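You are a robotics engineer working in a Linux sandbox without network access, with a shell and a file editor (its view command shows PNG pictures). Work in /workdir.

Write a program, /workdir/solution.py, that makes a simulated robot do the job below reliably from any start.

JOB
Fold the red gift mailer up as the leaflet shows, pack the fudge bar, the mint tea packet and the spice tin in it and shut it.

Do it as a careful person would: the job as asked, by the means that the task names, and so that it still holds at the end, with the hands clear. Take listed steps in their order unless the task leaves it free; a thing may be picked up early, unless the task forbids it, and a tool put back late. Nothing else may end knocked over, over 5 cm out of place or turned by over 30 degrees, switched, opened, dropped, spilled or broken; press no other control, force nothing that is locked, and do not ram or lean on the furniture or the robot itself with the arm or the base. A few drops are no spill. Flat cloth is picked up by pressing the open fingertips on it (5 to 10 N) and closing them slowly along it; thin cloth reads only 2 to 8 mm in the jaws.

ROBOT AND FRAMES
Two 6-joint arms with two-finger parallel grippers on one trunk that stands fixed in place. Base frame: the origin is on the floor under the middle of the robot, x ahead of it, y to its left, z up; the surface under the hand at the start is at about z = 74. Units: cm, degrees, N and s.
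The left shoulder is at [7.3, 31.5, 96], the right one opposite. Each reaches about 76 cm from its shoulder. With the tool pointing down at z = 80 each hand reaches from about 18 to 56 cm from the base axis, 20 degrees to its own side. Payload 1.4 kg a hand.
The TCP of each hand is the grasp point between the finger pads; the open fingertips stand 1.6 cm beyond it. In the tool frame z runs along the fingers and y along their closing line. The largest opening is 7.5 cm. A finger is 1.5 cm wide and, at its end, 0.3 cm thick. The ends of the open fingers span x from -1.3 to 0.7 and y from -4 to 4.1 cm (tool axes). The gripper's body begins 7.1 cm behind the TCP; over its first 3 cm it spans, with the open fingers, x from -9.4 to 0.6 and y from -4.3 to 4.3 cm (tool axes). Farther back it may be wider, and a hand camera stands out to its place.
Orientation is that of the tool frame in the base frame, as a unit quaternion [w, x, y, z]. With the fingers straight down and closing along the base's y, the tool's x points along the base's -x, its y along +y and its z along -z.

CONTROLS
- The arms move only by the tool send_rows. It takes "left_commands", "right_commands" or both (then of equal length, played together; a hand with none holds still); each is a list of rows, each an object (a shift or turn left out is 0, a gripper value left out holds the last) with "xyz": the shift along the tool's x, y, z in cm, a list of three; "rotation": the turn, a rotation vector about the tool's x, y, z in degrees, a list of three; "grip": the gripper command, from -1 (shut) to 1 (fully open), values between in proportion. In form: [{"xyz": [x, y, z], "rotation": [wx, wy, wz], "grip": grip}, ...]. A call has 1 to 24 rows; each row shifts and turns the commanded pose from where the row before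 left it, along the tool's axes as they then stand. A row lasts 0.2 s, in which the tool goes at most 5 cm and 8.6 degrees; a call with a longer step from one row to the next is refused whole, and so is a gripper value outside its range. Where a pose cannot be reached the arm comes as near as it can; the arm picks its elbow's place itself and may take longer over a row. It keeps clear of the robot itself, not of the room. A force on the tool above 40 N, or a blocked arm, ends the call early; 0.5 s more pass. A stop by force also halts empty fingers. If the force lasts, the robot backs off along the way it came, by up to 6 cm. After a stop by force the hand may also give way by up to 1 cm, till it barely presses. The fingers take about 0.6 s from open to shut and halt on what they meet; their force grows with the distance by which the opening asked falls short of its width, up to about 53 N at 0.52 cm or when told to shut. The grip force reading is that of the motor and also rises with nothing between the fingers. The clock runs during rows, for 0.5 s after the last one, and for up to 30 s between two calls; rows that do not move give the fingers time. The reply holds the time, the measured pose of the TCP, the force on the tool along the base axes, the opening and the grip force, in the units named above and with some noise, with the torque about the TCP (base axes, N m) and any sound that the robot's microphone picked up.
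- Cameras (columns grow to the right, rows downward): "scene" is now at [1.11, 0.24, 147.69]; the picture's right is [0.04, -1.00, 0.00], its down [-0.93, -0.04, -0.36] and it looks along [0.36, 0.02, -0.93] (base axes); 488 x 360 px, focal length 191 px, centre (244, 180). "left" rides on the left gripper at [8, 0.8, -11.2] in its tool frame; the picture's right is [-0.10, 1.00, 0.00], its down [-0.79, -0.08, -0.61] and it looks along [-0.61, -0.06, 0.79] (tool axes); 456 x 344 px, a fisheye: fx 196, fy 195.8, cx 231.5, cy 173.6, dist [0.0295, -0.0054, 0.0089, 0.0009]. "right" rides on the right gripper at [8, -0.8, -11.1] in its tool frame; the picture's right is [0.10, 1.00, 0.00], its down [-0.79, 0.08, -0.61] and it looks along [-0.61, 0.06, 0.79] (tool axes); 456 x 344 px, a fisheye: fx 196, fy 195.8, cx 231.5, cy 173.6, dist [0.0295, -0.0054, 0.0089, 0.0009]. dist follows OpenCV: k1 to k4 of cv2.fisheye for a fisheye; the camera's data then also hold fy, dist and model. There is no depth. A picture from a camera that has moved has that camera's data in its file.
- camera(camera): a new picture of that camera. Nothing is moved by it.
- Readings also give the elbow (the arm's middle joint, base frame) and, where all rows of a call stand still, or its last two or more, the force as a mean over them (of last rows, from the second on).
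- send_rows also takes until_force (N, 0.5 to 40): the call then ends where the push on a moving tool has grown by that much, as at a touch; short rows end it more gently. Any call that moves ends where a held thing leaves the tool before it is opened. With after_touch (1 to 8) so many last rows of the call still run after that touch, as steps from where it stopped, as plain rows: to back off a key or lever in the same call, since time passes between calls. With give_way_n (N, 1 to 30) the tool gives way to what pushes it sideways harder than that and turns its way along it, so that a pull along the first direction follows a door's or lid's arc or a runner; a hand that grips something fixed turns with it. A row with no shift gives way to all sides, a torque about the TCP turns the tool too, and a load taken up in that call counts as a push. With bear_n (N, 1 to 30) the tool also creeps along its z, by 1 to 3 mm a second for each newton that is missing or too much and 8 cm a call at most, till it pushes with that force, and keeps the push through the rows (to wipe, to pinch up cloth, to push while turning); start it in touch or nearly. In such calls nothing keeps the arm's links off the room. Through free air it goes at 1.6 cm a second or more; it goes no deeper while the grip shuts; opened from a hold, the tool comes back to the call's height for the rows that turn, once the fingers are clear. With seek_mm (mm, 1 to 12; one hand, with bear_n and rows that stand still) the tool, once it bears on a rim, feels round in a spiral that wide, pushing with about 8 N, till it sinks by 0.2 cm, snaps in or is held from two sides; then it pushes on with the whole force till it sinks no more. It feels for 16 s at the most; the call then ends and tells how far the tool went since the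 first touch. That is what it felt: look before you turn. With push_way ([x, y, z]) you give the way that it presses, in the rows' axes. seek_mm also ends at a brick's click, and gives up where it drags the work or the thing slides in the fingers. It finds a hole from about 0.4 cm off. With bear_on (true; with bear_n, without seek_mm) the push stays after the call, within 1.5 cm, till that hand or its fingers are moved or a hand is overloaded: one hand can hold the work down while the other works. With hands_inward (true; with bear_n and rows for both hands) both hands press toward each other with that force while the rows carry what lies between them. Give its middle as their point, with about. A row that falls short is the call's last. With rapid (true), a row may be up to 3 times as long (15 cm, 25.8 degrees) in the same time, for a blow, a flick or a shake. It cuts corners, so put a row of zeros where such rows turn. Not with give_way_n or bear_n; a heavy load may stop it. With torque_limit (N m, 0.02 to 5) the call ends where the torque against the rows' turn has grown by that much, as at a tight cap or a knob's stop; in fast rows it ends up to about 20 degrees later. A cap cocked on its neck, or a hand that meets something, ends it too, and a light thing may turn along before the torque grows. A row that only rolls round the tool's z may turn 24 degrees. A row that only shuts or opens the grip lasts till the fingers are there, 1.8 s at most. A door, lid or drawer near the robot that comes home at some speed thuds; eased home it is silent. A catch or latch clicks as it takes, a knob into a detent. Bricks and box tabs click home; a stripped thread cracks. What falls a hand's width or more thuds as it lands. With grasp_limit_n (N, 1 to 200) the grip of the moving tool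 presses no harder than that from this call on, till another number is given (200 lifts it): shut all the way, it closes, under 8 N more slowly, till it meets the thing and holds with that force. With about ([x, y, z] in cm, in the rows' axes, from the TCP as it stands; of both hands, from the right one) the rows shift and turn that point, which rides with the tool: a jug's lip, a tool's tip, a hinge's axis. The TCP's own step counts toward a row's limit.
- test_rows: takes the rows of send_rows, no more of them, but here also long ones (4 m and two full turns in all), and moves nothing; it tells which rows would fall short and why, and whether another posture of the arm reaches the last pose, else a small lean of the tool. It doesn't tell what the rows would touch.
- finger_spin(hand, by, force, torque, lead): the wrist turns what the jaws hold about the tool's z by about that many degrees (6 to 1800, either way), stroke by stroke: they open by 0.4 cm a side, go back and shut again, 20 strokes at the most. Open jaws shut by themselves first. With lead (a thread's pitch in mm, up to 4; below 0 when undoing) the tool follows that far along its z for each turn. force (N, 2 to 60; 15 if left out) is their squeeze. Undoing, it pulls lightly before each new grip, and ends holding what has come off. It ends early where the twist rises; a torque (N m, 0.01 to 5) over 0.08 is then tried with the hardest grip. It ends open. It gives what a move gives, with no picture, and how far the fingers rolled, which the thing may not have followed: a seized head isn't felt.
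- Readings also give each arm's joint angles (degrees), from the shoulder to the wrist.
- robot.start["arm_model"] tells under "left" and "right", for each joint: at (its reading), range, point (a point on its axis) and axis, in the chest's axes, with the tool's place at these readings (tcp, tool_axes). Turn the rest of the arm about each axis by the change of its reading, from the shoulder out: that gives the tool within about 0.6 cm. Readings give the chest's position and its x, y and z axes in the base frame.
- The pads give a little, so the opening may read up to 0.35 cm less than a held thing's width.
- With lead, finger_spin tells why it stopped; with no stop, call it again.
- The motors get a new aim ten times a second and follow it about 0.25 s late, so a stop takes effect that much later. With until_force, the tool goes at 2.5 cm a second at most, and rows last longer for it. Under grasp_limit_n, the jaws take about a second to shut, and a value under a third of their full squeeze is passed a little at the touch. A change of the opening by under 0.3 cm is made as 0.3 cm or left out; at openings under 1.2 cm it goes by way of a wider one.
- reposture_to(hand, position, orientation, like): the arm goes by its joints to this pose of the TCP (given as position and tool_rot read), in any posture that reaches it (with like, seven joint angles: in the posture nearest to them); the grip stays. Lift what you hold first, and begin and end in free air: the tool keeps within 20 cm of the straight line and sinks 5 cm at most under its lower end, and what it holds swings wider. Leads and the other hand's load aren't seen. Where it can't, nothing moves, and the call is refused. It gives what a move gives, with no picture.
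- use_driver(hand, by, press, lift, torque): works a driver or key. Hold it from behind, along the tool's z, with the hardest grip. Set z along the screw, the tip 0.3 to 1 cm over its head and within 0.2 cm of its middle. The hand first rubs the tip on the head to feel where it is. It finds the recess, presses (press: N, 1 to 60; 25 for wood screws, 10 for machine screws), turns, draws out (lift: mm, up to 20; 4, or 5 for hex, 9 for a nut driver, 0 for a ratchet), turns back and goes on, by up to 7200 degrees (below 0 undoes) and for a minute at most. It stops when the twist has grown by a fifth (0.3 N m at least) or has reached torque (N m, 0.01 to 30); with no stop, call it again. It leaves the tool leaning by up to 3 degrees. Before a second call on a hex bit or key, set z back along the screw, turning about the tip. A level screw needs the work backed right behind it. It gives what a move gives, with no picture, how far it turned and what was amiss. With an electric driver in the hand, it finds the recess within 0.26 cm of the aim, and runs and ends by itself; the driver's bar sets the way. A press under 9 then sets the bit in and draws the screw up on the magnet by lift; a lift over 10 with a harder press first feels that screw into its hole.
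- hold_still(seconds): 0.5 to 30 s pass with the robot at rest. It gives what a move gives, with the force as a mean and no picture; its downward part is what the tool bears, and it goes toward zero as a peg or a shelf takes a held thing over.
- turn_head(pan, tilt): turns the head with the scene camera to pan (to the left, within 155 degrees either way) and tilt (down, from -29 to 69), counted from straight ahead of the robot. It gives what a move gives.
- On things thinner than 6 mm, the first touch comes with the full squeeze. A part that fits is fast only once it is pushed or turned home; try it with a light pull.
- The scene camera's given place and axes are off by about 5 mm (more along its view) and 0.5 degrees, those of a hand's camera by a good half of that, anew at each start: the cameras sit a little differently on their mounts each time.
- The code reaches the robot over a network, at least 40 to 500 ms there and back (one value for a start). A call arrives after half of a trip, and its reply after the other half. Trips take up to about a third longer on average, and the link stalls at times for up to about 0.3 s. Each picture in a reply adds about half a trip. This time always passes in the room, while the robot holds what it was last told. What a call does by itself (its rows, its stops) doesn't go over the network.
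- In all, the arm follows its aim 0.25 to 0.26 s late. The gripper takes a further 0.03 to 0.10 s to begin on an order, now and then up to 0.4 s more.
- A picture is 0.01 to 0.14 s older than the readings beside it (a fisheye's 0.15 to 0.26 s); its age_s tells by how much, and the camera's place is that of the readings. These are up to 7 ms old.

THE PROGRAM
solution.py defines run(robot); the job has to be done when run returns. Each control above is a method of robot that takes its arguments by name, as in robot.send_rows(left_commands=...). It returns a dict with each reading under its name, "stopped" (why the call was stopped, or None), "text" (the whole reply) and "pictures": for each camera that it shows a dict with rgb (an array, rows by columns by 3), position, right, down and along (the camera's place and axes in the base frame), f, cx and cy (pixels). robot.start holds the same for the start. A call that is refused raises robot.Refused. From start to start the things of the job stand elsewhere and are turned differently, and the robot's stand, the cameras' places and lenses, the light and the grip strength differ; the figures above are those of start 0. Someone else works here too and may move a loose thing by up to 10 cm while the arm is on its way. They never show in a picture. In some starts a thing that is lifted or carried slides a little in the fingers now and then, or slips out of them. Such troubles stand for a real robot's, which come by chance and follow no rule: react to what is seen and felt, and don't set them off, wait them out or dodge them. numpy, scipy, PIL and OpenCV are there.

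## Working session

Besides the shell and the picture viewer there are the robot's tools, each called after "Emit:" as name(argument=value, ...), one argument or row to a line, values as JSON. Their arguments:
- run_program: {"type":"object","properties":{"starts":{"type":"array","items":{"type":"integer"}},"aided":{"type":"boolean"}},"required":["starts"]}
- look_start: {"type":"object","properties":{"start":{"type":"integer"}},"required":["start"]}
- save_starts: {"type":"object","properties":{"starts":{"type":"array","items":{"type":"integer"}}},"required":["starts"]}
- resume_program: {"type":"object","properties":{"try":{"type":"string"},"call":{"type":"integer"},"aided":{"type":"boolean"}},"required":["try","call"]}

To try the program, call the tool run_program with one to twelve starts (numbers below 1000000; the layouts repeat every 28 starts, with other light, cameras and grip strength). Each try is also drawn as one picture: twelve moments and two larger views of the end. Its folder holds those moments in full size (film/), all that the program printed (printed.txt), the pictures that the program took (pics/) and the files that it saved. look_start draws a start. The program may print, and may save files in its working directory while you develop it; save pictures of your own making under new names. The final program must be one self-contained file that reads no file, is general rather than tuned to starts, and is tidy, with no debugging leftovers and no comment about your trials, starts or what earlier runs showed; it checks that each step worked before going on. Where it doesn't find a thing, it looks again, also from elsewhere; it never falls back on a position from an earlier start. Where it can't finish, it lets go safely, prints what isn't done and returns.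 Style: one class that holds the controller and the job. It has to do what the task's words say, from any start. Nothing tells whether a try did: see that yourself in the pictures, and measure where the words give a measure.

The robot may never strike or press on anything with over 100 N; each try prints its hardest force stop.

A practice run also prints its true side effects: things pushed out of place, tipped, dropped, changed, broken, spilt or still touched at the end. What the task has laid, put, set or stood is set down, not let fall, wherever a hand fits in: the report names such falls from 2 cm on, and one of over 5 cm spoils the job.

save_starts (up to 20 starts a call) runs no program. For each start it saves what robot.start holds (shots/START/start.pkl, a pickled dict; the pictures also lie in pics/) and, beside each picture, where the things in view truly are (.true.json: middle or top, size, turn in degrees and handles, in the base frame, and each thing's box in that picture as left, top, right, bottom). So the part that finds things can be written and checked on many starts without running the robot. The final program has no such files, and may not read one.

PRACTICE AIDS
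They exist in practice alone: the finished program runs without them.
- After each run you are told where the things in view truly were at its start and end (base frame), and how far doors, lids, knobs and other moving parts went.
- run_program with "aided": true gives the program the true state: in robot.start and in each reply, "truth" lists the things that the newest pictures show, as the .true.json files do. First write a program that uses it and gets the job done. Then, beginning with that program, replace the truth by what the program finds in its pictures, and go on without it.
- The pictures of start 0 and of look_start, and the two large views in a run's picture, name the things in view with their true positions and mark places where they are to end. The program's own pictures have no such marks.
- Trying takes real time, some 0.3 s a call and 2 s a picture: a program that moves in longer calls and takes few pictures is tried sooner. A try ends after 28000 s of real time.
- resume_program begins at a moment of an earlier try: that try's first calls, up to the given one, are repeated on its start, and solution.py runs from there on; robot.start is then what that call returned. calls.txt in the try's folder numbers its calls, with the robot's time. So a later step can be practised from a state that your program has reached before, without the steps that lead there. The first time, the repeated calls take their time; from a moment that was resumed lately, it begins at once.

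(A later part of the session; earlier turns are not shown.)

```bash
cd /workdir; cat src/40_fold.py
```

```text
    # ---------------------------------------------------------------- holding and lifting panels

    def hold(self, hand, x, y, rot, grip=-1, force=21., above=8.):
        """Pins the mailer to the table with the fingertips, no harder than the soft arm can bear."""
        self.travel(hand, dict(at=(x, y, above), rot=rot), offset=NOSE, grip=grip)
        p, tool, points, axes = self.chain(hand, self.goal[hand])
        levers = cross(axes, p + tool @ NOSE - above * UP - points)
        force = min(force, 11.3 / np.linalg.norm(levers.T @ (levers[:, 2] * (1 / STIFFNESS + GIVE))))
        self.work(hand, dict(at=(x, y, 1.2)), dict(at=(x, y, .3), pace=.5), dict(push=(0, 0, -force)), offset=NOSE)
        self.pinned[hand] = -force * UP, NOSE
        self.log(f'hold {force:.0f}', hand, NOSE)

    def unhold(self, hand, above=8.):
        self.pinned.pop(hand, None)
        x, y, _ = self.local(hand, NOSE)
        self.work(hand, dict(at=(x, y, .5)), dict(at=(x, y, above)), offset=NOSE)

    def wait(self, seconds):
        self.reading = self.robot.hold_still(seconds=seconds)

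    def seat(self, hand, edge, outward, rot, offset, force):
        """Sets a fingertip on the table and presses it on a flat panel's edge, to lift that by friction."""
        start = edge + .9 * outward
        self.travel(hand, dict(at=start + [0, 0, 5], rot=rot), offset=offset, grip=1)
        self.work(hand, dict(at=start + [0, 0, .8]), dict(at=start, pace=.4), dict(push=(0, 0, -5), rows=2),
                  dict(at=edge, push=-3 * outward - 4 * UP, rows=3), dict(push=-force * outward - 6 * UP, rows=3),
                  dict(push=-force * outward, rows=2), offset=offset)
        self.log('seated', hand, offset)

    def hook_stop(self, edge, axes, side, moment, reach, depth, tilt):
        """Where a finger goes to bear on the far edge of a panel that turns about x: on its pad, or, steeper, its tip.

        side is 1 for a panel behind its crease and -1 for one in front, reach its length and tilt the pad's lean.
        """
        along = side * axes[:, 1]
        slope = np.degrees(np.arctan2(along[2], side * along[1])) % 360
        if 85 - tilt < slope < 300:
            return dict(at=edge - depth * along, push=moment / (reach - depth) * axes[:, 2], pace=1.2)
        down, rise = np.array([0, -side * np.tan(np.radians(tilt)), -1]), np.radians(tilt + 10)
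        force = moment / reach / np.sin(np.radians(slope) + rise)
        return dict(at=edge + down * np.clip(edge[2] - .1, 0, depth), pace=1,
                    push=min(force, 7) * np.array([0, -side * np.cos(rise), np.sin(rise)]))

    # ---------------------------------------------------------------- front and back walls

    def wing_stop(self, back, load=1., tip=0., moment=22.):
        """The stop that holds the back wall at an angle by the root of a wing, with the base tipped forward."""
        edge, axes = bent('lid', (9.9, 22.85, 0), back=back, lid=self.angle('lid') + 9 * load)
        pivot, tipped = np.array([0, -5.65, 0]), about((1, 0, 0), tip)
        stop = self.hook_stop(pivot + tipped @ (edge - pivot), tipped @ axes, 1, moment * load, 17.4, 2, 5)
        return dict(stop, rot=about(UP, -np.interp(stop['at'][1], (10, 21), (0, 20))) @ aim(0, 40, 5))

    def hook_wing(self, hand):
        stop = self.wing_stop(self.angle('back'), 0)
        behind = stop['at'] + [.8, 2, 0]
        self.travel(hand, dict(at=behind + [6, -1, 3], rot=stop['rot']), offset=FAR_PAD, grip=1)
        self.work(hand, dict(at=behind, pace=1.2), stop, offset=FAR_PAD)

    def leave_wing(self, hand, stops):
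        """Lets the lid back along some stops, and draws the hand off to the side."""
        stops = [dict(stop, push=(0, 0, 0), pace=2) for stop in stops]
        last = stops[-1]['at']
        self.work(hand, *stops, dict(at=last + [1, 1.5, 0]), dict(at=last + [9, 1.5, 3]), offset=FAR_PAD)

    def crease_back(self, hand, force=6.):
        """Lifts the lid by friction on a wing's edge, so that its creases keep a bend."""
        self.hold(OTHER[hand], 0, -2.5, aim(0, 35))
        self.look()
        edge, outward = np.array([10.2, 22.66, 0]), heading(70.3)
        self.seat(hand, edge, outward, about(UP, -20) @ aim(0, 40, 5), FAR_PAD, force)
        path = [bent('lid', edge, back=angle, lid=.4 * angle) for angle in (2, 5, 9, 14, 20, 26, 32, 38)]
        self.work(hand, *[dict(at=at, push=-force * axes @ outward + axes[:, 2], pace=.7) for at, axes in path], offset=FAR_PAD)
        self.log('lifted', hand, FAR_PAD)
        self.wait(3)
        at = self.local(hand, FAR_PAD)
        self.work(hand, dict(at=at + [0, 1, 0]), dict(at=at + [4, 2, 0]), dict(at=at + [12, 0, 2]), offset=FAR_PAD)
        self.look()
        self.unhold(OTHER[hand])

    def crease_front(self, hand):
        """Pins the front wall and tips the rest of the blank up, so that the front crease keeps a bend."""
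        self.hold(OTHER[hand], 0, -7.8, aim(0, 25))
        self.look()
        back = self.angle('back')
        self.hook_wing(hand)
        self.work(hand, self.wing_stop(back + 8, .5), *[self.wing_stop(back + 16, 1, tip, 16) for tip in range(0, 46, 9)],
                  offset=FAR_PAD)
        self.log('tipped', hand, FAR_PAD)
        self.wait(4)
        self.work(hand, self.wing_stop(back + 8, .5, 25, 16), offset=FAR_PAD)
        self.unhold(OTHER[hand])
        self.leave_wing(hand, [self.wing_stop(back, 0, tip) for tip in (15, 7, 0)])
        self.log('down', hand, FAR_PAD)

    def front_stop(self, angle, moment=22.):
        edge, axes = bent('front', (4, -12.95, 0), front=angle)
        return self.hook_stop(edge, axes, -1, moment, 7.3, 1.7, 12)

    def fold_front(self, hand, target):
        """Sweeps the front wall well past upright, since it springs back."""
        self.hold(OTHER[hand], 4, 3.6, aim(0, 35, 8))
        self.look()
        start = self.angle('front')
        first = self.front_stop(start)['at']
        self.travel(hand, dict(at=first + [0, -1.8, 6], rot=aim(0, 25, -12)), offset=NEAR_PAD, grip=1)
        self.work(hand, dict(at=first + [0, -1.8, 0], pace=1), dict(at=first, pace=.6),
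                  *[self.front_stop(angle) for angle in np.linspace(start + 5, target, 14)], offset=NEAR_PAD)
        self.log('over', hand, NEAR_PAD)
        self.wait(8)
        self.log('held', hand, NEAR_PAD)
        stops = [self.front_stop(angle, 0) for angle in np.linspace(target, 55, 6)]
        self.work(hand, *stops, dict(at=stops[-1]['at'] + [3, -1, 7]), dict(at=(20, -10, 14)), offset=NEAR_PAD)
        self.look()
        self.unhold(OTHER[hand], 10)

    def sweep_wing(self, hand, target):
        start = self.angle('back')
        self.hook_wing(hand)
        self.work(hand, self.wing_stop(start + 6, .5), *[self.wing_stop(angle) for angle in np.linspace(start + 14, target, 10)],
                  offset=FAR_PAD)
        self.log('swept', hand, FAR_PAD)

    def raise_back(self, hand, target=72):
        """Sweeps the back wall up by a wing, as far as the lid keeps clear of a hand on the base."""
        self.hold(OTHER[hand], 4, -1.5, aim(0, 35), above=10)
        self.look()
        self.sweep_wing(hand, target)
        self.wait(3)
        self.leave_wing(hand, [self.wing_stop(angle, 0) for angle in np.linspace(target, .5 * target, 6)])
        self.look()
        self.unhold(OTHER[hand], 10)

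    def back_stop(self, angle, moment=24.):
        at, axes = bent('back', (7, 11.7, -.3), back=angle)
        return dict(at=at, push=moment / 6 * axes[:, 2], pace=1)

    def fold_back(self, hand, target=158):
        """Sweeps the back wall over by a wing, then slides down onto the wall itself and presses it nearly flat."""
        self.hold(OTHER[hand], 20.6, 0, aim(-90), grip=.2, force=26)
        self.look()
        self.sweep_wing(hand, 130)
        at, axes = bent('lid', (7, 19, -.3), back=132, lid=self.angle('lid') + 9)
        self.work(hand, dict(self.wing_stop(130), pad=NOSE), dict(at=at, push=1.8 * axes[:, 2], pace=1), self.back_stop(134),
                  offset=FAR_PAD)
        self.log('slid', hand, NOSE)
        self.work(hand, *[self.back_stop(angle) for angle in np.linspace(140, target, 4)], offset=NOSE)
        self.log('over', hand, NOSE)
        self.wait(8)
        self.look()
        stops = [dict(self.back_stop(angle, 0), rot=aim(0, 45, lean)) for angle, lean in ((145, 5), (130, 8), (115, 15))]
        self.work(hand, *stops, dict(self.back_stop(115), at=stops[-1]['at'] + [4, 0, 0], push=(0, 0, 0)), offset=NOSE)
        self.log('back', hand, NOSE)
        self.work(hand, dict(at=(17, 5, 7)), dict(at=(22, 3, 10), rot=aim(0, 40)), offset=NOSE)
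        self.look()
        self.unhold(OTHER[hand], 10)

    # ---------------------------------------------------------------- ears and sides

    def take_front(self, hand, force=14.):
        """Holds the mailer by its front wall, upright and pressed on the table."""
        rot, y = aim(0, 38, -3), bent('front', (0, -11.5, 0), front=self.angle('front'))[0][1]
        self.travel(hand, dict(at=(18, y, 14), rot=rot), dict(at=(4, y, 9.5), rot=rot), grip=.2)
        self.work(hand, dict(at=(3.2, y, 4.2), pace=1.2), dict(at=(3.2, -5.9, 4.2), pace=.5))
        self.set_grip(hand, -1, grasp_limit_n=200)
        self.work(hand, dict(push=(0, 0, -force)))
        self.pinned[hand] = -force * UP, TIP
        self.log(f"front held {self.reading[hand + '_gripper_width']}", hand)

    def leave_front(self, hand):
        self.pinned.pop(hand)
        x, y, z = self.local(hand)
        self.work(hand, dict(at=(x, y, z)))
        self.set_grip(hand, .2)
        self.work(hand, dict(at=(x + 1, y - .5, 9.5)), dict(at=(18, y, 14)))

    def ear_stop(self, wall, angle, force=1.8):
        """The finger bears low on the ear, where it hardly bends the wall back."""
        side, height = -1 if wall == 'front' else 1, np.interp(angle, (60, 130), (2.5, 1.1))
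        at, axes = bent(wall + '_ear', (12.9, side * (5.65 + height), -.6), **{wall: self.angle(wall), wall + '_ear': angle})
        yaw = np.interp(angle, (60, 150), (0, -24) if wall == 'back' else (0, -6))
        return dict(at=at, rot=about(UP, yaw) @ aim(-90, 60), push=force * (axes[:, 2] - .3 * UP), pace=1)

    def fold_ear(self, hand, wall, target=150):
        """Pokes an ear round, well into the box, since it springs back."""
        start = self.angle(f'{hand} {wall} ear')
        first = self.ear_stop(wall, start - 8, 0)
        first['at'] += [0, (-1 if wall == 'front' else 1) * (1.5 - 1.5 * np.sin(np.radians(min(start, 0)))), 0]
        self.travel(hand, dict(first, at=first['at'] + [7, 0, 3]), grip=-1)
        self.work(hand, dict(first, pace=1.5), *[self.ear_stop(wall, angle) for angle in np.linspace(start, target, 11)])
        self.log('over', hand)
        self.wait(6)
        self.log('held', hand)
        stops = [dict(self.ear_stop(wall, angle, 0), pace=2) for angle in np.linspace(target - 20, 75, 4)]
        self.work(hand, *stops, dict(at=stops[-1]['at'] + [9, 0, 3]))
        self.log('left', hand)

    def crease_side(self, hand, target=57., force=7., y=-3.):
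        """Lifts a side's far edge by friction, so that it stays high enough for a finger to get under."""
        def stop(angle, along, across):
            at, axes = bent('inner', (24.2, y, .1), top=.27 * angle, inner=.73 * angle)
            return dict(at=at, rot=aim(-90, 9, -angle / 4), push=across * axes[:, 2] - along * axes[:, 0], pace=.6)

        pad = np.array([.1, -3.75, 1.6])
        self.seat(hand, np.array([24.2, y, 0]), np.array([1, 0, 0]), aim(-90, 9), pad, force)
        self.work(hand, *[stop(angle, np.interp(angle, (20, 55), (force, 3)), 1.9) for angle in np.linspace(4, target, 9)], offset=pad)
        self.log('lifted', hand, pad)
        self.wait(3)
        self.work(hand, *[dict(stop(angle, 0, 0), pace=1.5) for angle in (.7 * target, .4 * target)], offset=pad)
        self.work(hand, dict(at=self.local(hand, pad) + [8, 0, 1]), dict(at=(33, y, 8)), offset=pad)

    def straighten_back(self, hand):
        """Pushes the back wall upright again, where its crease's friction keeps it."""
        rot, behind = about(UP, 8) @ aim(-90, 60), bent('back', (0, 11, -3), back=self.angle('back'))[0][1]
        self.travel(hand, dict(at=(17, behind, 6), rot=rot), grip=-1)
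        self.work(hand, dict(at=(7.3, behind, 4.5), pace=2), dict(at=(7.3, 6.4, 4.5), pace=.7))
        self.log('straight', hand)
        self.work(hand, dict(at=(7.3, 8.3, 4.5)), dict(at=(17, 8.3, 6)))

    def roll_side(self, hand, y=-2.3):
        """Raises an outer wall, then rolls its inner wall over between the fingers and squeezes it home."""
        def under(outer, radius):
            at, axes = bent('outer', (9.33 + radius, y, -.2), outer=outer)
            return dict(at=at, push=14 / radius * axes[:, 2], pace=.9)

        def over(roll, top, radius, lean, width=0.):
            way, face = heading(90 + roll)[[0, 2, 1]], heading(roll)[[0, 2, 1]]
            at = np.array([9.33, y, 7.45]) + .68 * heading(90 + top)[[0, 2, 1]] + radius * way + CARD / 2 * face
            width = max(width, (9.55 - at[0]) / np.cos(np.radians(lean)))
            return dict(at=at, rot=aim(-90, lean, -21), pad=np.array([0, width / 2, 1.6]), pace=.7,
                        push=-face * np.interp(roll, (10, 35), (2, 15 / (radius + .6))) * [roll < 90, 0, 1])

        self.travel(hand, dict(at=(29, y, 3), rot=aim(-90, 55, -20)), grip=-1)
        self.work(hand, dict(at=(25, y, .9)), dict(at=(19, y, 1.1), pace=1.5))
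        self.log('under', hand)
        self.work(hand, *[under(*stage) for stage in ((25, 8), (38, 6.5), (50, 6), (62, 6), (75, 6), (87, 6.5))])
        self.log('up', hand)
        last = TIP
        for stage in ((8, 0, 1.5, 55, 3), (35, 20, 1.6, 50, 3.5), (55, 38, 1.6, 42, 3.5), (75, 55, 1.6, 32, 3.5),
                      (100, 75, 1.7, 20), (120, 85, 2.2, 12), (135, 88, 3.5, 8), (150, 88, 4.5, 3, 3.3)):
            stop = over(*stage)
            self.work(hand, stop, offset=last)
            last = stop['pad']
            self.log(f"{stage[0]} {self.reading[hand + '_gripper_width']}", hand, last)
        self.work(hand, dict(at=(8.2, -1.3, 1.1), rot=aim(-90, 0, -21), pace=.6))
        self.set_grip(hand, -1, grasp_limit_n=30)
        self.work(hand, dict(at=(8.6, -1.3, 1.1), rows=6))
        self.log(f"squeezed {self.reading[hand + '_gripper_width']}", hand)

    def latch_side(self, hand, pinch=7., force=22.):
        """A gentle pinch brings the tabs over their slots, and a press on the ridge clicks them home."""
        self.set_grip(hand, -.3)
        self.work(hand, dict(at=(8.7, -1.3, 2.2), rot=aim(-90, 0, -21)))
        self.set_grip(hand, -1, grasp_limit_n=pinch)
        self.wait(1.5)
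        self.log(f"pinched {self.reading[hand + '_gripper_width']}", hand)
        x = self.local(hand)[0] + .1
        self.set_grip(hand, -.3, grasp_limit_n=200)
        self.log('open', hand)
        self.work(hand, dict(at=(x, -1.3, 9.5)), dict(at=(x, -.5, 9.5), grip=-1, rows=4), dict(at=(x, -.5, 7.8), pace=.6),
                  dict(push=(0, 0, -force), rows=6))
        self.log(f"pressed {self.reading.get('heard')}", hand)
        self.work(hand, dict(at=(x, -.5, 8)), dict(at=(x + 1, -1.5, 11)), dict(at=(22, -4, 13)))
```

```bash
cd /workdir; cat src/60_shut.py dev/dbg.py; cat solution.py res.sh last.sh
```

```text
    # ---------------------------------------------------------------- wings, flap and lid

    def fold_wing(self, hand, target=168):
        """Sweeps a wing round, nearly flat on the lid, since it springs back."""
        def stop(angle, force=1.2):
            lid = self.angle('lid') + force * 9 * np.cos(np.radians(angle))
            at, axes = bent('wing', (12.7, 18.3, -.5), back=self.angle('back'), lid=lid, wing=angle)
            return dict(at=at, rot=about(UP, np.interp(angle, (20, 140), (-5, -44))) @ aim(-120, 68), push=force * axes[:, 2], pace=1)

        start = self.angle(hand + ' wing')
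        first = stop(start, 0)
        first['at'] += [0, 2, 0]
        self.travel(hand, dict(first, at=first['at'] + [6, 0, 0]), grip=-1)
        self.work(hand, dict(first, pace=1.5), *[stop(angle) for angle in np.linspace(start, target, 12)])
        self.log('over', hand)
        self.wait(6)
        stops = [dict(stop(angle, 0), pace=2) for angle in np.linspace(target - 20, 75, 4)]
        self.work(hand, *stops, dict(at=stops[-1]['at'] + [12, -2, 2]))
        self.expect(8, **{hand + ' wing': 96, 'lid': self.angle('lid') - 4})
        self.log('left', hand)

    def lid_point(self, lean, flap, reach, depth=CARD / 2):
        """A point on the flap (reach above 0) or on the lid, by its distance from their crease, and that panel's axes.

        lean is the lid's angle forward from upright.
        """
        back = self.angle('back')
        return bent('flap' if reach > 0 else 'lid', (3.5, 23.91 + reach, depth), back=back, lid=lean + 90 - back, flap=flap)

    def lid_lean(self):
        return self.angle('back') + self.angle('lid') - 90

    def bend_flap(self, hand, lean=-55., flap=125.):
        """Grips the tuck flap and turns it forward while the lid gives way backward."""
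        def stop(lean, flap, reach=3., force=0.):
            normal = self.lid_point(lean, 0, -1)[1]
            return dict(at=self.lid_point(lean, flap, reach)[0], rot=aim(0, 50, -lean - flap), pace=1,
                        push=-force * (normal[:, 2] + .5 * normal[:, 1]))

        start = self.lid_lean(), self.angle('flap')
        first = stop(*start)
        self.travel(hand, dict(first, at=first['at'] + [17, 0, 2]), grip=.3)
        self.work(hand, dict(first, at=first['at'] + [6, 0, 1.5], pace=2), first)
        self.set_grip(hand, -1, grasp_limit_n=30)
        self.log(f"flap held {self.reading[hand + '_gripper_width']}", hand)
        self.work(hand, *[stop(*angles, 3, min(i, 3)) for i, angles in enumerate(np.linspace(start, (lean, flap), 9))])
        self.log('bent', hand)
        self.wait(5)
        rest = .62 * (lean + 7), .62 * (flap - 7)
        self.work(hand, *[stop(*angles) for angles in np.linspace((lean, flap), rest, 4)[1:]])
        self.set_grip(hand, 0)
        self.work(hand, dict(at=stop(*rest, 5)['at'] + [15, 0, 0], pace=2))
        self.expect(8, lid=rest[0] + 3, flap=rest[1] - 5)
        self.log('left', hand)

    def straddle(self, lean, flap, tilt, slack=0., reach=4.5, push=(0, 0, 0)):
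        """The front fingertip on the flap and the other finger behind the lid, with the tool tilted forward."""
        rot = aim(0, 48, -tilt)
        front = self.lid_point(lean, flap, reach, 0)[0]
        crease = self.lid_point(lean, flap, 0, 0)[0]
        depth = max(0, (crease - front) @ heading(90 + tilt)[[2, 0, 1]])
        width = (front - crease) @ rot[:, 1] + depth * np.tan(np.radians(max(lean - tilt, 0))) + slack
        return dict(at=front, rot=rot, pad=np.array([.4, np.clip(width, .3, 7.5) / 2, 1.5]), push=push, pace=.7)

    def pinch_flap(self, hand):
        """Presses the bent flap on down and pinches it flat on the lid."""
        lean, flap = self.lid_lean(), self.angle('flap')
        first = self.straddle(lean, flap - 22, 5, 3.5)
        self.travel(hand, dict(first, at=first['at'] + [13, 0, 0]), offset=first['pad'], grip=first['pad'][1] / 1.875 - 1)
        self.work(hand, dict(first, pace=1.5), offset=first['pad'])
        last = first
        for stop in (self.straddle(lean, flap, 0, 2), self.straddle(-25, 100, -3, 1.5, push=(0, -1, -3)),
                     self.straddle(-15, 120, -5, .5, push=(0, 0, -3.5)), self.straddle(-5, 140, -3, push=(0, -1, -2.5)),
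                     self.straddle(0, 158, 0, push=(0, -1, -1)), self.straddle(0, 174, 0)):
            self.work(hand, stop, offset=last['pad'])
            last = stop
            self.log(f"w {self.reading[hand + '_gripper_width']}", hand, last['pad'])
        self.set_grip(hand, -1, grasp_limit_n=200)
        self.wait(6)
        self.log(f"flat {self.reading[hand + '_gripper_width']}", hand)
        stops = [self.straddle(0, flap, 0, .8) for flap in (150, 125, 100, 75)]
        self.work(hand, *stops, dict(at=stops[-1]['at'] + [4, 0, 1.5]), dict(at=stops[-1]['at'] + [15, 0, 1]), offset=last['pad'])
        self.expect(8, lid=-5, flap=103)
        self.log('left', hand)

    def shut_lid(self, hand):
        """Presses the lid down by its flap, which the fingers hold bent until it is behind the front wall."""
        lean, flap = self.lid_lean(), self.angle('flap')
        first = self.straddle(lean, flap - 25, 0, 3.5, 3.3)
        self.travel(hand, dict(first, at=first['at'] + [13, 0, 1]), offset=first['pad'], grip=first['pad'][1] / 1.875 - 1)
        last = first
        down = (0, 0, -2.5)
        for stop in (dict(first, pace=1.5), self.straddle(lean, flap, 0, 2, 3.3), self.straddle(0, 118, -3, 1, 3.3, down),
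                     self.straddle(12, 118, -5, 1, 3.3, down), self.straddle(24, 114, -5, 1, 3.3, down),
                     self.straddle(35, 112, -5, 1, 3.3, down), self.straddle(35, 124, -5, 0, 3.3, down),
                     self.straddle(45, 124, 5, 0, 3.3, down), self.straddle(55, 124, 15, 0, 3.3, down),
                     self.straddle(67, 124, 27, 0, 3.3, down)):
            self.work(hand, stop, offset=last['pad'])
            last = stop
            self.log(f"w {self.reading[hand + '_gripper_width']}", hand, last['pad'])
        pad = last['pad'] * [1, -1, 1]
        wide = np.array([.4, -3.5, 1.5])
        reach = np.linalg.norm(last['at'] - 2 * last['pad'][1] * last['rot'][:, 1] - self.lid_point(67, 124, 0, 0)[0])
        self.work(hand, dict(rot=aim(0, 48, -3), pad=wide, push=down, rows=8), offset=pad)
        self.log(f'opened {reach:.1f}', hand, wide)
        for lean in (75, 83, 90):
            self.work(hand, dict(at=self.lid_point(lean, 100, -reach, 0)[0], push=down, pace=.6), offset=wide)
            self.log(lean, hand, wide)
        for force in (6, 10, 15):
            self.work(hand, dict(push=(0, 0, -force)), offset=wide)
            self.log(force, hand, wide)
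        self.work(hand, dict(at=self.local(hand, wide) + [0, 0, .5]), dict(at=(6, 0, 13), pace=.6), dict(at=(20, 0, 14)), offset=wide)
import sys,os,pickle,glob,time,copy,traceback,importlib
import sol
from sol import *
from PIL import Image
np.set_printoptions(precision=2,suppress=True,linewidth=200)
TN={'front wall':'front','back wall':'back','lid':'lid','tuck flap':'flap'}
for h in HANDS: TN.update({f'{h} front ear':f'{h} front ear',f'{h} back ear':f'{h} back ear',f'{h} lid wing':f'{h} wing',f'{h} outer wall':f'{h} outer',f'{h} wall top':f'{h} top',f'{h} inner wall':f'{h} inner'})
SHORT={n:''.join(w[0] for w in n.split()) if ' ' in n else n for n in NAMES}
STATIC=('robot','panel_map','edge_points','edge_normals','edge_panels','moved_by')
def overlay(j,view,x=None,scale=2):
    x=j.x if x is None else x
    im=cv2.resize(view['rgb'],None,fx=scale,fy=scale,interpolation=cv2.INTER_CUBIC)
    pts,pan,px,n,sil=j.visible_edges(view,x,*j.unfold(x)[:2])
    for p,s in zip(px,sil): cv2.circle(im,tuple(int(v) for v in (p+.5)*scale),1,(0,255,0) if s else (0,255,255),-1)
    cs,_=cv2.findContours(cv2.resize(view['clear'],None,fx=scale,fy=scale),cv2.RETR_LIST,cv2.CHAIN_APPROX_SIMPLE); cv2.drawContours(im,cs,-1,(60,60,255),1)
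    return im
class Spy:
    def __init__(s,robot): s.r=robot; s.start=robot.start; s.Refused=robot.Refused; s.n=0; s.job=None; s.truth={}; s.marks=[]; s.see(robot.start)
    def see(s,r):
        for t in r.get('truth') or []:
            n=t['name'].replace('red gift mailer','').strip() or 'box'; s.truth[TN.get(n,n)]=dict(t,n=s.n)
    def __getattr__(s,k):
        f=getattr(s.r,k)
        def g(**kw):
            r=f(**kw); s.n+=1; s.see(r); s.last=r
            for key in r:
                if not key.startswith(('left_','right_','chest','head','text','truth','time','stopped','pictures','taken')) and 'allow a turn' not in key and 'stops so far' not in key: print('NOTE',s.n,key,str(r[key])[:200])
            for l in r['text'].split(chr(10)):
                if any(w in l.lower() for w in ('click','sound','thud','heard','crack','snap')): print('SOUND',s.n,l[:160])
            if r.get('stopped'): print('STOP',s.n,r['stopped'])
            return r
        return g
class Dev(MailerJob):
    def __init__(s,robot):
        spy=Spy(robot)
        if robot.start.get('time',1)>0.01 or 'arm_model' not in robot.start:
            src=pickle.load(open('/workdir/dev/resume.pkl','rb')); s.pinned={}; s.__dict__.update(src['state']); spy.n=src['n']; spy.truth=src['truth']; spy.see(robot.start); s.robot=spy; s.build_model()
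            if 'left_position' in robot.start: assert np.abs(np.array(robot.start['right_position'])-s.reading['right_position']).max()<1.5,'wrong resume state'
        else: MailerJob.__init__(s,spy)
    def mark(s,name):
        st={k:v for k,v in s.__dict__.items() if k not in STATIC}; st['reading']={k:v for k,v in s.reading.items() if k!='pictures'}
        pickle.dump(dict(state=st,n=s.robot.n,truth=s.robot.truth),open(f'm_{name}.pkl','wb')); print(f'== {name} call {s.robot.n} t={s.reading["time"]}')
    def shoot(s,c):
        v=MailerJob.shoot(s,c); n=f'p{s.robot.n:03d}_{c}'; Image.fromarray(v['rgb']).save(n+'.png')
        pickle.dump(dict(view={k:w for k,w in v.items() if k not in('light','red','redness','clear')},x=s.x.copy(),cov=s.cov.copy(),truth=copy.deepcopy(s.robot.truth),n=s.robot.n),open(n+'.pkl','wb')); return v
    def play(s,routes,**kw):
        MailerJob.play(s,routes,**kw)
        for h,rows in routes.items():
            q=s.read_joints(h); c=s.solve(h,*s.commanded[h],q)[0]
            with open('track.pkl','ab') as f: pickle.dump(dict(h=h,n=s.robot.n,goal=s.goal[h],true=s.joints(h),q=q,cmd=c,way=s.last_way[h],F=s.force[h],qs=np.array([r[0] for r in rows]),z=s.point(h)[2]),f)
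    def log(s,tag='',hand=None,offset=TIP): s.show(tag,hand,np.asarray(offset)*[1,SIDE[hand] if hand else 1,1])
    def peek(s,*cams):
        for c in cams: s.shoot(c)
    def sync(s):
        s.tx=getattr(s,'tx',s.x).copy(); s.tx[6:22]=s.x[6:22]; x=s.true_state(); s.x[6:22]=x[6:22]; s.x[3:5]=x[3:5]*(np.hypot(*x[3:5])>.03); s.x[2]=x[2]*(np.hypot(*x[3:5])>.03)
        if not hasattr(s,'bias'): s.bias=s.x[[0,1,5]]-x[[0,1,5]]; s.bias[2]=(s.bias[2]+np.pi)%(2*np.pi)-np.pi
        s.x[[0,1,5]]=x[[0,1,5]]+s.bias
    def look(s,*a,**k): s.peek('scene'); s.sync(); s.log('look')
    def true_state(s):
        from scipy.optimize import least_squares
        T={k:t for k,t in s.robot.truth.items() if t['n']==s.robot.n}; T['box']=s.robot.truth['box']; x=getattr(s,'tx',s.x).copy(); t=T['box']; x[:2]=t['centre'][:2]; x[5]=np.radians(t['yaw']); x[2:5]=0
        for k in CREASE:
            if k in T and 'now' in T[k]: x[CREASE[k]]=np.radians(T[k]['now'])
        def res(d):
            y=x.copy(); y[:22]+=d; R,S,_=s.unfold(y); o=[d[:6]*[1,1,.1,1,1,10],[d[CREASE[k]]*(100 if k in T else .05) for k in CREASE]]
            for i,n in enumerate(NAMES):
                k='box' if i==0 else n
                if k in T:
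                    P=np.array(PANELS[n][3]); o.append(R[i]@np.r_[(P.min(0)+P.max(0))/2,.15]+S[i]-T[k]['centre'])
            return np.concatenate(o)
        x[:22]+=least_squares(res,np.zeros(22),loss='soft_l1',f_scale=.2,max_nfev=15).x; s.tx=x; kids={k:[n for i,n in enumerate(NAMES) if s.moved_by[i,NAMES.index(k)]] for k in CREASE}
        s.stale={k for k in CREASE if not any(n in T for n in kids[k])}; return x
    def show(s,tag='',hand=None,offset=TIP):
        T=s.robot.truth; t=T.get('box'); f=lambda v:','.join('%.1f'%a for a in v); o,B=s.frame(); out=f'{s.robot.n} {tag}'
        if hand:
            p,R=s.chain(hand,s.goal[hand])[:2]; out+=f" d {f((p+R@offset-o)@B)} at {f((s.point(hand,offset)-o)@B)} F {','.join('%.0f'%a for a in np.array(s.reading[hand+'_wrist_force'])@B)}"
        if t: x=np.degrees(s.true_state()); out+=f" | {f(t['centre'])} {t['yaw']:.0f} t{t['tilt']} "+' '.join(f"{SHORT[k]}={x[CREASE[k]]:.0f}{'?' if k in s.stale else ''}" for k in CREASE if abs(x[CREASE[k]])>1.5)
        print(out)
def main(robot,f,cls=Dev):
    so=sys.stdout; sys.stdout=open('out.txt','w',buffering=1); j=None
    try: j=cls(robot); f(j)
    except Exception: print(traceback.format_exc(limit=-4).replace("    ","").replace("^","").replace("~","")[-420:])
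    finally:
        if j: j.mark('end')
        sys.stdout=so
def offline(start=0):
    class R: pass
    r=R(); r.start=pickle.load(open(f'/workdir/shots/{start}/start.pkl','rb')); return MailerJob(r)
def loadview(j,f):
    d=pickle.load(open(f,'rb')); j.x=d['x']; j.cov=d['cov']; return j.develop(d['view']),d
import sys; sys.path.insert(0,'/workdir/dev')
from exp import *
def job(j):
    h='left'
    j.fold_wing(h); j.look(); j.mark('m')
    j.leave_front('right'); j.park(h); j.look(); j.take_front(h); j.look(); j.fold_wing('right'); j.leave_front(h); j.park(h); j.look(); j.mark('n')
    j.shut_lid('right'); j.park('right'); j.look(); j.wait(10); j.look()
def run(robot): main(robot,job)
#!/bin/bash
# usage: res.sh run mark : choose the state for resume_program
cp /workdir/runs/$1/m_$2.pkl /workdir/dev/resume.pkl; python3 -c "
import pickle; print('$1 call',pickle.load(open('/workdir/dev/resume.pkl','rb'))['n'])"
#!/bin/bash
# usage: last.sh [cols scale [glob]] : prints out.txt of all runs of the newest call
n=$(ls /workdir/runs | tail -1 | cut -c1-3)
for d in /workdir/runs/${n}_*; do cd $d; echo "# $(basename $d)"; python3 /workdir/dev/brief.py out.txt | cut -c1-${W:-220} | tail -${T:-70}; grep -A30 Traceback printed.txt; done
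[ -n "$1" ] && python3 /workdir/dev/mont.py $1 $2 ${3:-p[0-9]*.png}
```

```bash
cd /workdir; cat runs/062_start12/out.txt | cut -c1-260; cat dev/exp.py dev/dry.py dev/clr.py; ls runs/062_start12 runs/062_start12/film; cat runs/062_start12/calls.txt | tail -50 | cut -c1-150
```

```text
278 over d -3.9,6.3,12.7 at -4.0,6.5,12.5 F -3,-4,4 | 37.0,0.9,74.1 -91 t0 front=88 back=89 lid=-20 flap=104 lfe=89? lbe=90? lw=161 lo=90 lt=86 li=94 rfe=90? rbe=90? ro=90 rt=80 ri=99
280 left d -22.0,0.8,15.2 at -22.3,1.2,14.8 F 3,-1,2 | 37.0,0.9,74.3 -91 t1 front=89 back=89 lid=-13 flap=104 lfe=89? lbe=90? lw=96 lo=90 lt=86 li=94 rfe=90? rbe=90? ro=90 rt=80 ri=99
281 look | 37.0,0.9,74.3 -91 t1 front=89 back=89 lid=-13 flap=104 lfe=89? lbe=90? lw=96 lo=90 lt=86 li=94 rfe=90? rbe=90? ro=90 rt=80 ri=99
== m call 281 t=637.3
286 look | 36.9,0.9,74.1 -91 t0 front=89 back=89 lid=-12 flap=104 lfe=89? lbe=90? lw=95 lo=90 lt=86 li=94 rfe=90? rbe=90? ro=90 rt=80 ri=99
290 front held 0.22 d -3.2,-5.9,4.2 at -3.3,-5.9,3.7 F -0,-0,18 | 37.2,0.9,74.4 -92 t2 front=89 back=89 lid=-11 flap=104 lfe=89? lbe=90? lw=96 lo=90 lt=86 li=94 rfe=90? rbe=90? ro=90 rt=80 ri=99
291 look | 37.2,0.9,74.4 -92 t2 front=89 back=89 lid=-11 flap=104 lfe=89? lbe=90? lw=96 lo=90 lt=86 li=94 rfe=90? rbe=90? ro=90 rt=80 ri=99
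294 over d 4.0,6.9,12.5 at 6.6,8.9,12.0 F 10,-3,6 | 37.8,1.7,74.2 -87 t0 front=87 back=91 lid=-7 flap=104 lfe=89? lbe=90? lw=96 lo=90 lt=86 li=94 rfe=90? rbe=90? rw=66 ro=90 rt=80 ri=99
296 left d 22.0,1.4,15.2 at 22.5,1.5,15.1 F -3,-3,1 | 37.3,1.3,74.5 -90 t4 front=90 back=91 lid=-5 flap=104 lfe=89? lbe=90? lw=95 lo=90 lt=86 li=94 rfe=90? rbe=90? rw=34 ro=90 rt=80 ri=99
301 look | 37.0,1.2,74.1 -90 t0 front=90 back=91 lid=-7 flap=104 lfe=89? lbe=90? lw=95 lo=90 lt=86 li=94 rfe=90? rbe=90? rw=34 ro=90 rt=80 ri=99
== n call 301 t=690.9
303 w 6.78 d 3.5,3.6,19.5 at 3.6,3.4,19.0 F 3,-8,-2 | 37.0,1.2,74.1 -90 t0 front=90 back=91 lid=-7 flap=104 lfe=89? lbe=90? lw=95 lo=90 lt=86 li=94 rfe=90? rbe=90? rw=34 ro=90 rt=80 ri=99
304 w 5.49 d 3.5,3.4,18.0 at 3.5,3.3,18.0 F -2,8,2 | 37.0,1.2,74.1 -90 t0 front=90 back=91 lid=-7 flap=110 lfe=89? lbe=90? lw=95 lo=90 lt=86 li=94 rfe=90? rbe=90? rw=34 ro=90 rt=80 ri=99
305 w 4.2 d 3.5,2.6,17.0 at 3.4,2.0,17.1 F 0,4,4 | 37.0,1.2,74.1 -90 t0 front=90 back=91 lid=-3 flap=115 lfe=89? lbe=90? lw=95 lo=90 lt=86 li=94 rfe=90? rbe=90? rw=34 ro=90 rt=80 ri=99
306 w 4.23 d 3.5,0.6,16.2 at 3.4,0.6,16.6 F -2,6,5 | 37.0,1.2,74.1 -90 t0 front=90 back=91 lid=5 flap=115 lfe=89? lbe=90? lw=95 lo=90 lt=86 li=94 rfe=90? rbe=90? rw=34 ro=90 rt=80 ri=99
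307 w 4.56 d 3.5,-1.2,15.1 at 3.4,-0.8,15.6 F -1,6,4 | 37.0,1.2,74.1 -90 t0 front=90 back=91 lid=14 flap=115 lfe=89? lbe=90? lw=95 lo=90 lt=86 li=94 rfe=90? rbe=90? rw=34 ro=90 rt=80 ri=99
308 w 5.12 d 3.5,-2.7,13.7 at 3.4,-2.0,14.6 F 0,4,6 | 37.0,1.2,74.1 -90 t0 front=90 back=91 lid=19 flap=115 lfe=89? lbe=90? lw=95 lo=90 lt=86 li=94 rfe=90? rbe=90? rw=32 ro=90 rt=85 ri=94
309 w 4.26 d 3.5,-2.1,13.4 at 3.3,-1.5,14.6 F 2,1,8 | 37.1,1.2,74.1 -90 t0 front=90 back=91 lid=25 flap=115 lfe=89? lbe=90? lw=95 lo=90 lt=86 li=94 rfe=90? rbe=90? rw=28 ro=90 rt=93 ri=87
310 w 3.98 d 3.5,-3.0,12.0 at 3.0,-2.2,14.0 F 3,3,10 | 37.2,1.5,74.2 -90 t0 front=90 back=91 lid=30 flap=115 lfe=89? lbe=90? lw=95 lo=90 lt=86 li=94 rfe=90? rbe=90? rw=20 ro=90 rt=95 ri=84
STOP 311 stopped in row 3 (right hand): the held thing left the tool; the commanded pose is now the measured one
312 w 3.86 d 3.5,-3.6,10.4 at 2.8,-3.1,11.9 F -1,2,4 | 38.0,2.0,74.2 -89 t0 front=90 back=91 lid=47 flap=112 lfe=89? lbe=90? lw=95 lo=90 lt=86 li=94 rfe=90? rbe=90? rw=3 ro=90 rt=95 ri=85
313 w 3.84 d 3.5,-4.1,8.5 at 3.0,-4.4,8.7 F -1,1,4 | 37.9,1.9,74.2 -89 t0 front=90 back=91 lid=71 flap=104 lfe=89? lbe=90? lw=95 lo=90 lt=86 li=94 rfe=90? rbe=90? rw=-14 ro=90 rt=95 ri=85
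314 opened 4.2 d 3.5,-0.6,10.2 at 3.6,0.1,10.4 F 1,-3,3 | 38.0,1.4,74.2 -89 t0 front=90 back=91 lid=68 flap=106 lfe=89? lbe=90? lw=95 lo=90 lt=86 li=94 rfe=90? rbe=90? rw=-12 ro=90 rt=95 ri=84
315 75 d 3.5,-0.9,9.3 at 3.6,-0.4,9.5 F 1,2,6 | 37.9,1.4,74.2 -90 t0 front=90 back=91 lid=77 flap=103 lfe=89? lbe=90? lw=95 lo=90 lt=86 li=94 rfe=90? rbe=90? rw=-18 ro=90 rt=95 ri=85
316 83 d 3.5,-1.1,8.4 at 3.5,-0.9,8.4 F 1,1,6 | 37.9,1.4,74.2 -90 t0 front=90 back=91 lid=86 flap=103 lfe=89? lbe=90? lw=95 lo=90 lt=86 li=94 rfe=90? rbe=90? rw=-25 ro=90 rt=95 ri=85
317 90 d 3.5,-1.2,7.6 at 3.1,-0.5,8.3 F 1,1,7 | 37.9,1.4,74.2 -90 t0 front=90 back=91 lid=86 flap=103 lfe=89? lbe=90? lw=95 lo=90 lt=86 li=94 rfe=90? rbe=90? rw=-25 ro=90 rt=95 ri=85
318 6 d 3.5,-1.2,7.6 at 3.2,-0.7,7.9 F 0,2,8 | 37.9,1.4,74.1 -90 t0 front=90 back=91 lid=89 flap=103 lfe=89? lbe=90? lw=95 lo=90 lt=86 li=94 rfe=90? rbe=90? rw=-26 ro=90 rt=95 ri=85
319 10 d 3.5,-1.2,7.6 at 3.3,-0.9,7.8 F 1,1,12 | 37.9,1.4,74.1 -90 t0 front=90 back=91 lid=89 flap=103 lfe=89? lbe=90? lw=95 lo=90 lt=86 li=94 rfe=90? rbe=90? rw=-26 ro=90 rt=95 ri=85
320 15 d 3.5,-1.2,7.6 at 3.4,-1.0,7.6 F 0,0,16 | 37.9,1.4,74.1 -90 t0 front=90 back=91 lid=89 flap=103 lfe=89? lbe=90? lw=95 lo=90 lt=86 li=94 rfe=90? rbe=90? rw=-28 ro=90 rt=95 ri=85
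323 look | 37.9,1.3,74.2 -90 t0 front=90? back=90 lid=61 flap=107 lfe=89? lbe=90? lw=95 lo=90 lt=86 li=94 rfe=90? rbe=90? rw=-7 ro=90 rt=95 ri=85
325 look | 37.9,1.3,74.2 -90 t0 front=90? back=90 lid=61 flap=107 lfe=89? lbe=90? lw=95 lo=90 lt=86 li=94 rfe=90? rbe=90? rw=-7 ro=90 rt=95 ri=85
== end call 325 t=744.9
from dbg import *
def trial(j,h,tag,*a,**k):
    try: return trial1(j,h,tag,*a,**k)
    except Trouble as e: print(tag,e)
def trial1(j,h,tag,e,n,rot,off,N,names,grip=1,top=1.6,lead=1.2,step=.3,press=1):
    e=np.array([*e,0.]); n=np.array([*n,0.]); off=np.array(off); T=j.robot.truth
    j.travel(h,dict(at=e+lead*n+[0,0,4],rot=rot),offset=off,grip=grip)
    j.work(h,dict(at=e+lead*n+[0,0,1]),dict(at=e+lead*n+[0,0,-.4],pace=.5),offset=off); z0=j.local(h,off)[2]
    j.work(h,dict(at=e+[0,0,z0-.15]),dict(push=-N*n+[0,0,-2]),dict(push=-N*n+[0,0,-press],rows=3),dict(push=-N*n+[0,0,-1.5]),offset=off,pace=.4); p=j.local(h,off); out=f'{tag} z0 {z0:.2f} edge {(p-e)@n:.2f} z {p[2]:.2f}:'
    for z in np.arange(step,top+.01,step):
        j.work(h,dict(at=p+[0,0,z],push=-N*n),offset=off); q=j.local(h,off)
        out+=f' [{(q-p)@n:.1f} {q[2]-p[2]:.1f} '+'/'.join('%.0f'%T[k]['now'] for k in names)+']'
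        if (q-p)@n<-1.2: break
    j.work(h,dict(at=q+[0,0,.3]),dict(at=e+2*n+[0,0,q[2]+.5]),dict(at=e+2*n+[0,0,4]),offset=off)
    print(out,'rest','/'.join('%.0f'%T[k]['now'] for k in names),T['box']['centre'],T['box']['yaw']); return sum(T[k]['now'] for k in names)
# dry run: ideal arms, reports clearances for each play() call
from clr import *
class Dry(MailerJob):
    def __init__(s,start=12):
        class R: pass
        r=R(); r.start=pickle.load(open(f'/workdir/shots/{start}/start.pkl','rb')); s.ready=False; MailerJob.__init__(s,r); s.ready=True
        s.width={h:7.5 for h in HANDS}; s.cq=dict(s.goal); s.tag=''; s.D=[]; s.quiet=True; s.state=None; s.ignore=()
        s.park(*HANDS); s.quiet=False
    def joints(s,h): return s.goal[h] if s.ready else MailerJob.joints(s,h)
    def read_joints(s,h): return s.goal[h] if s.ready else MailerJob.read_joints(s,h)
    def look(s,*a,**k): pass
    def wait(s,t): pass
    def log(s,tag='',*a):
        if not s.quiet: print('  --',tag)
    def send(s,poses,**k):
        for h,r in poses[-1].items():
            if r[2] is not None: s.width[h]=3.75*(r[2]+1)
    def snap(s,tag=''): s.D.append(picture(s,{h:hand_parts(s,h,s.goal[h],s.width[h]) for h in HANDS},tag))
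    def play(s,routes,**k):
        n=max(len(r) for r in routes.values()); worst={}
        def note(kind,P,Q,lim,i):
            for a,A in P.items():
                for b,B in Q.items():
                    if np.any(A.min(0)-B.max(0)>lim) or np.any(B.min(0)-A.max(0)>lim): continue
                    d=gjk(A,B); key=f'{kind}{a}/{SHORT.get(b,b)}'
                    if d<lim:
                        w=worst.setdefault(key,[d,i,i]); w[0]=min(w[0],d); w[2]=i
        for i in range(n):
            for h,rows in routes.items():
                q,g,F,off=rows[min(i,len(rows)-1)]; p,R=s.command(h,q,F,off); s.cq[h],miss=s.solve(h,p,R,q)
                if g is not None: s.width[h]=3.75*(g+1)
                L=s.arms[h]['limits']; m=np.degrees(np.minimum(s.cq[h]-L[:,0],L[:,1]-s.cq[h]))
                if m.min()<3: w=worst.setdefault(f'{h[0]}:limit J{m.argmin()+1}',[m.min(),i,i]); w[2]=i
                dev=np.linalg.norm(p-s.chain(h,q)[0])
                if dev>13.2: w=worst.setdefault(f'{h[0]}:deviation',[dev,i,i]); w[2]=i
            if s.quiet or (i%2 and i<n-1): continue
            if s.state: s.state(i/(max(n-1,1)))
            A={h:hand_parts(s,h,s.goal[h],s.width[h]) for h in HANDS}; C={h:hand_parts(s,h,s.cq[h],s.width[h]) for h in HANDS}
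            note('LR ',A['left'],A['right'],1.5,i); note('CMD ',C['left'],C['right'],3,i); P=panels(s)
            for h in routes:
                if h in s.pinned and len(routes)>1: continue
                note(h[0]+':',{k:v for k,v in A[h].items() if k[0]!='f' or k=='fore'},{**P,**TAB},1,i); note(h[0]+':cmd ',C[h],{'plat':TAB['plat']},3.5,i)
                note(h[0]+':',{k:v for k,v in A[h].items() if k in('f+','f-')},{k:v for k,v in P.items() if SHORT[k] not in s.ignore and (v[:,2].max()>TABLE+.5)},.5,i)
        if not s.quiet: print(f"{'+'.join(h[0] for h in routes)} {n}:",'; '.join(f'{k} {d:.1f}@{a}-{b}' for k,(d,a,b) in sorted(worst.items(),key=lambda t:t[1][0])[:7]))
# offline clearance checks and drawings
from dbg import *
from scipy.spatial import ConvexHull
def gjk(A,B):
    # distance between convex point sets (Frank-Wolfe with exact small solves)
    from scipy.optimize import nnls
    D=(A[:,None]-B[None]).reshape(-1,3); M=np.vstack([D.T,1e3*np.ones(len(D))]); w,_=nnls(M,np.array([0,0,0,1e3])); return np.linalg.norm(D.T@w/w.sum())
def hand_parts(j,h,q,width):
    p,R,pts,ax=j.chain(h,q); P={n:p+H@R.T for n,H in zip(['f+','f-','rail','motor','cam'],j.hand_hulls(width))}
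    ball=np.array([v for v in np.vstack([np.eye(3),-np.eye(3),unit(np.array([(a,b,c) for a in(-1,1) for b in(-1,1) for c in(-1,1)]))])])
    C=pts[5]+ax[5]*((pts[4]-pts[5])@ax[5]); d=ax[4]*np.sign((ax[4]*[1,1,0])@(C-pts[0])+ax[4][2]*5); u=unit(np.cross(d,ax[2])); w=np.cross(d,u)
    ring=np.array([np.cos(a)*u+np.sin(a)*w for a in np.arange(8)*np.pi/4])
    P['j5']=np.vstack([C+3*d+3.3*ring,C+9.3*d+3.3*ring]); E=pts[3]+ax[3]*((C-pts[3])@ax[3]); P['wrist']=np.vstack([E+4.5*ball,C+3.6*ball])
    P['fore']=np.vstack([pts[2]+ax[3]*((C-pts[2])@ax[3])+4.8*ball,E+4.5*ball]); return P
def panels(j,x=None):
    rots,shifts,_=j.unfold(j.x if x is None else x)
    return {n:np.array([(a,b,z) for a,b in PANELS[n][3] for z in(0,CARD)])@rots[i].T+shifts[i] for i,n in enumerate(NAMES)}
def near(P,Q,lim=1.5):
    o=[]
    for a,A in P.items():
        for b,B in Q.items():
            if np.any(A.min(0)-B.max(0)>lim) or np.any(B.min(0)-A.max(0)>lim): continue
            d=gjk(A,B)
            if d<lim: o.append((d,a,SHORT.get(b,b)))
    return ' '.join(f'{a}/{b}:{d:.1f}' for d,a,b in sorted(o)[:7])
def setbox(j,x=38,y=0,yaw=-90,**ang):
    j.x[:]=0; j.x[:2]=x,y; j.x[5]=np.radians(yaw); inv={v:k for k,v in SHORT.items()}
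    for k,v in ang.items(): j.x[CREASE[inv[k]]]=np.radians(v)
def pose(j,h,at,rot,offset=TIP):
    s=j.placed(h,dict(at=at,rot=rot)); return j.posture(h,s['at'],s['rot'],np.asarray(offset)*[1,SIDE[h],1])
TAB={'table':np.array([(x,y,z) for x in(15,90) for y in(-70,70) for z in(70,74)],float),'plat':np.array([(x,y,z) for x in(-10,15) for y in(-40,40) for z in(86,91)],float)}
def check(j,tag,hands,lim=1.2,draw=None):
    # hands: {hand:(at,rot,offset,width[,push])}
    parts={}; cmd={}; out=tag
    for h,(at,rot,off,w,*push) in hands.items():
        q=pose(j,h,at,rot,off)
        if q is None: out+=f' | {h} UNREACH'; continue
        parts[h]=cmd[h]=hand_parts(j,h,q,w); out+=f' | {h[0]} q{np.degrees(q[2:]).round().astype(int).tolist()} '+near(parts[h],{**panels(j),**TAB},lim)
        if push:
            p,R,pts,ax=j.chain(h,q); F=j.placed(h,dict(push=push[0]))['push']; t=cross(ax,p+R@(np.array(off)*[1,SIDE[h],1])-pts)@F; qc=q+t*(1/STIFFNESS+GIVE); cmd[h]=hand_parts(j,h,qc,w)
            L=j.arms[h]['limits']
            if np.any(qc<L[:,0]) or np.any(qc>L[:,1]): out+=f' LIMIT{np.degrees(qc).round().astype(int).tolist()}'
            n=near(cmd[h],{'plat':TAB['plat']},2); out+=' cmd:'+n if n else ''
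    if len(parts)==2: out+=' | LR '+near(parts['left'],parts['right'],2.5)[:40]+' | cmd '+near(cmd['left'],cmd['right'],2.5)[:40]
    print(out)
    if draw is not None: draw.append(picture(j,parts,tag))
def picture(j,parts,tag='',sc=7):
    o,B=j.frame(); ims=[]
    for ax,(u,v,cy) in enumerate((((1,0,0),(0,0,1),.85),((0,1,0),(0,0,1),.85),((1,0,0),(0,1,0),.55))):
        im=np.full((300,380,3),255,np.uint8); M=B@np.array([u,v],float).T
        f=lambda P:np.round(((P-o)@M)*[sc,-sc]+[190,300*cy]).astype(np.int32)
        for n,P in panels(j).items(): cv2.polylines(im,[cv2.convexHull(f(P))],True,(220,0,0),1,cv2.LINE_AA)
        for h,ps in parts.items():
            for n,P in ps.items(): cv2.polylines(im,[cv2.convexHull(f(P))],True,(0,130,0) if h=='left' else (0,0,220),1,cv2.LINE_AA)
        cv2.putText(im,tag if ax==0 else '',(3,12),0,.45,(0,0,0)); ims.append(im)
    return np.hstack(ims)
def save(draw): Image.fromarray(np.vstack(draw)).save('/workdir/v/a.png')
runs/062_start12:
calls.txt
film
film.png
m_end.pkl
m_m.pkl
m_n.pkl
out.txt
p281_scene.pkl
p281_scene.png
p286_scene.pkl
p286_scene.png
p291_scene.pkl
p291_scene.png
p301_scene.pkl
p301_scene.png
p323_scene.pkl
p323_scene.png
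p325_scene.pkl
p325_scene.png
pics
printed.txt
solution.py
track.pkl

runs/062_start12/film:
00_582s.png
01_614s.png
02_615s.png
03_638s.png
04_648s.png
05_658s.png
06_658s.png
07_691s.png
08_730s.png
09_734s.png
10_745s.png
11_745s.png
276 619.2 s send_rows
277 624.9 s send_rows
278 626.9 s send_rows
279 633.7 s hold_still
280 637.3 s send_rows
281 637.7 s camera
282 639.8 s send_rows
283 641.5 s send_rows
284 644.1 s send_rows
285 647.5 s send_rows
286 647.8 s camera
287 652.8 s send_rows
288 654.8 s send_rows
289 656.1 s send_rows
290 657.7 s send_rows
291 658.1 s camera
292 663.3 s send_rows
293 669.0 s send_rows
294 671.0 s send_rows
295 677.8 s hold_still
296 681.5 s send_rows
297 683.1 s send_rows
298 684.5 s send_rows
299 687.1 s send_rows
300 690.9 s send_rows
301 691.2 s camera
302 696.4 s send_rows
303 699.0 s send_rows
304 700.5 s send_rows
305 702.1 s send_rows
306 703.6 s send_rows
307 705.2 s send_rows
308 707.2 s send_rows
309 708.7 s send_rows
310 710.7 s send_rows
311 713.1 s send_rows
312 714.1 s send_rows
313 715.6 s send_rows
314 718.0 s send_rows
315 719.3 s send_rows
316 720.5 s send_rows
317 721.8 s send_rows
318 722.8 s send_rows
319 723.9 s send_rows
320 725.0 s send_rows
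321 729.8 s send_rows
322 733.5 s send_rows
323 733.7 s camera
324 744.9 s hold_still
325 745.2 s camera
```

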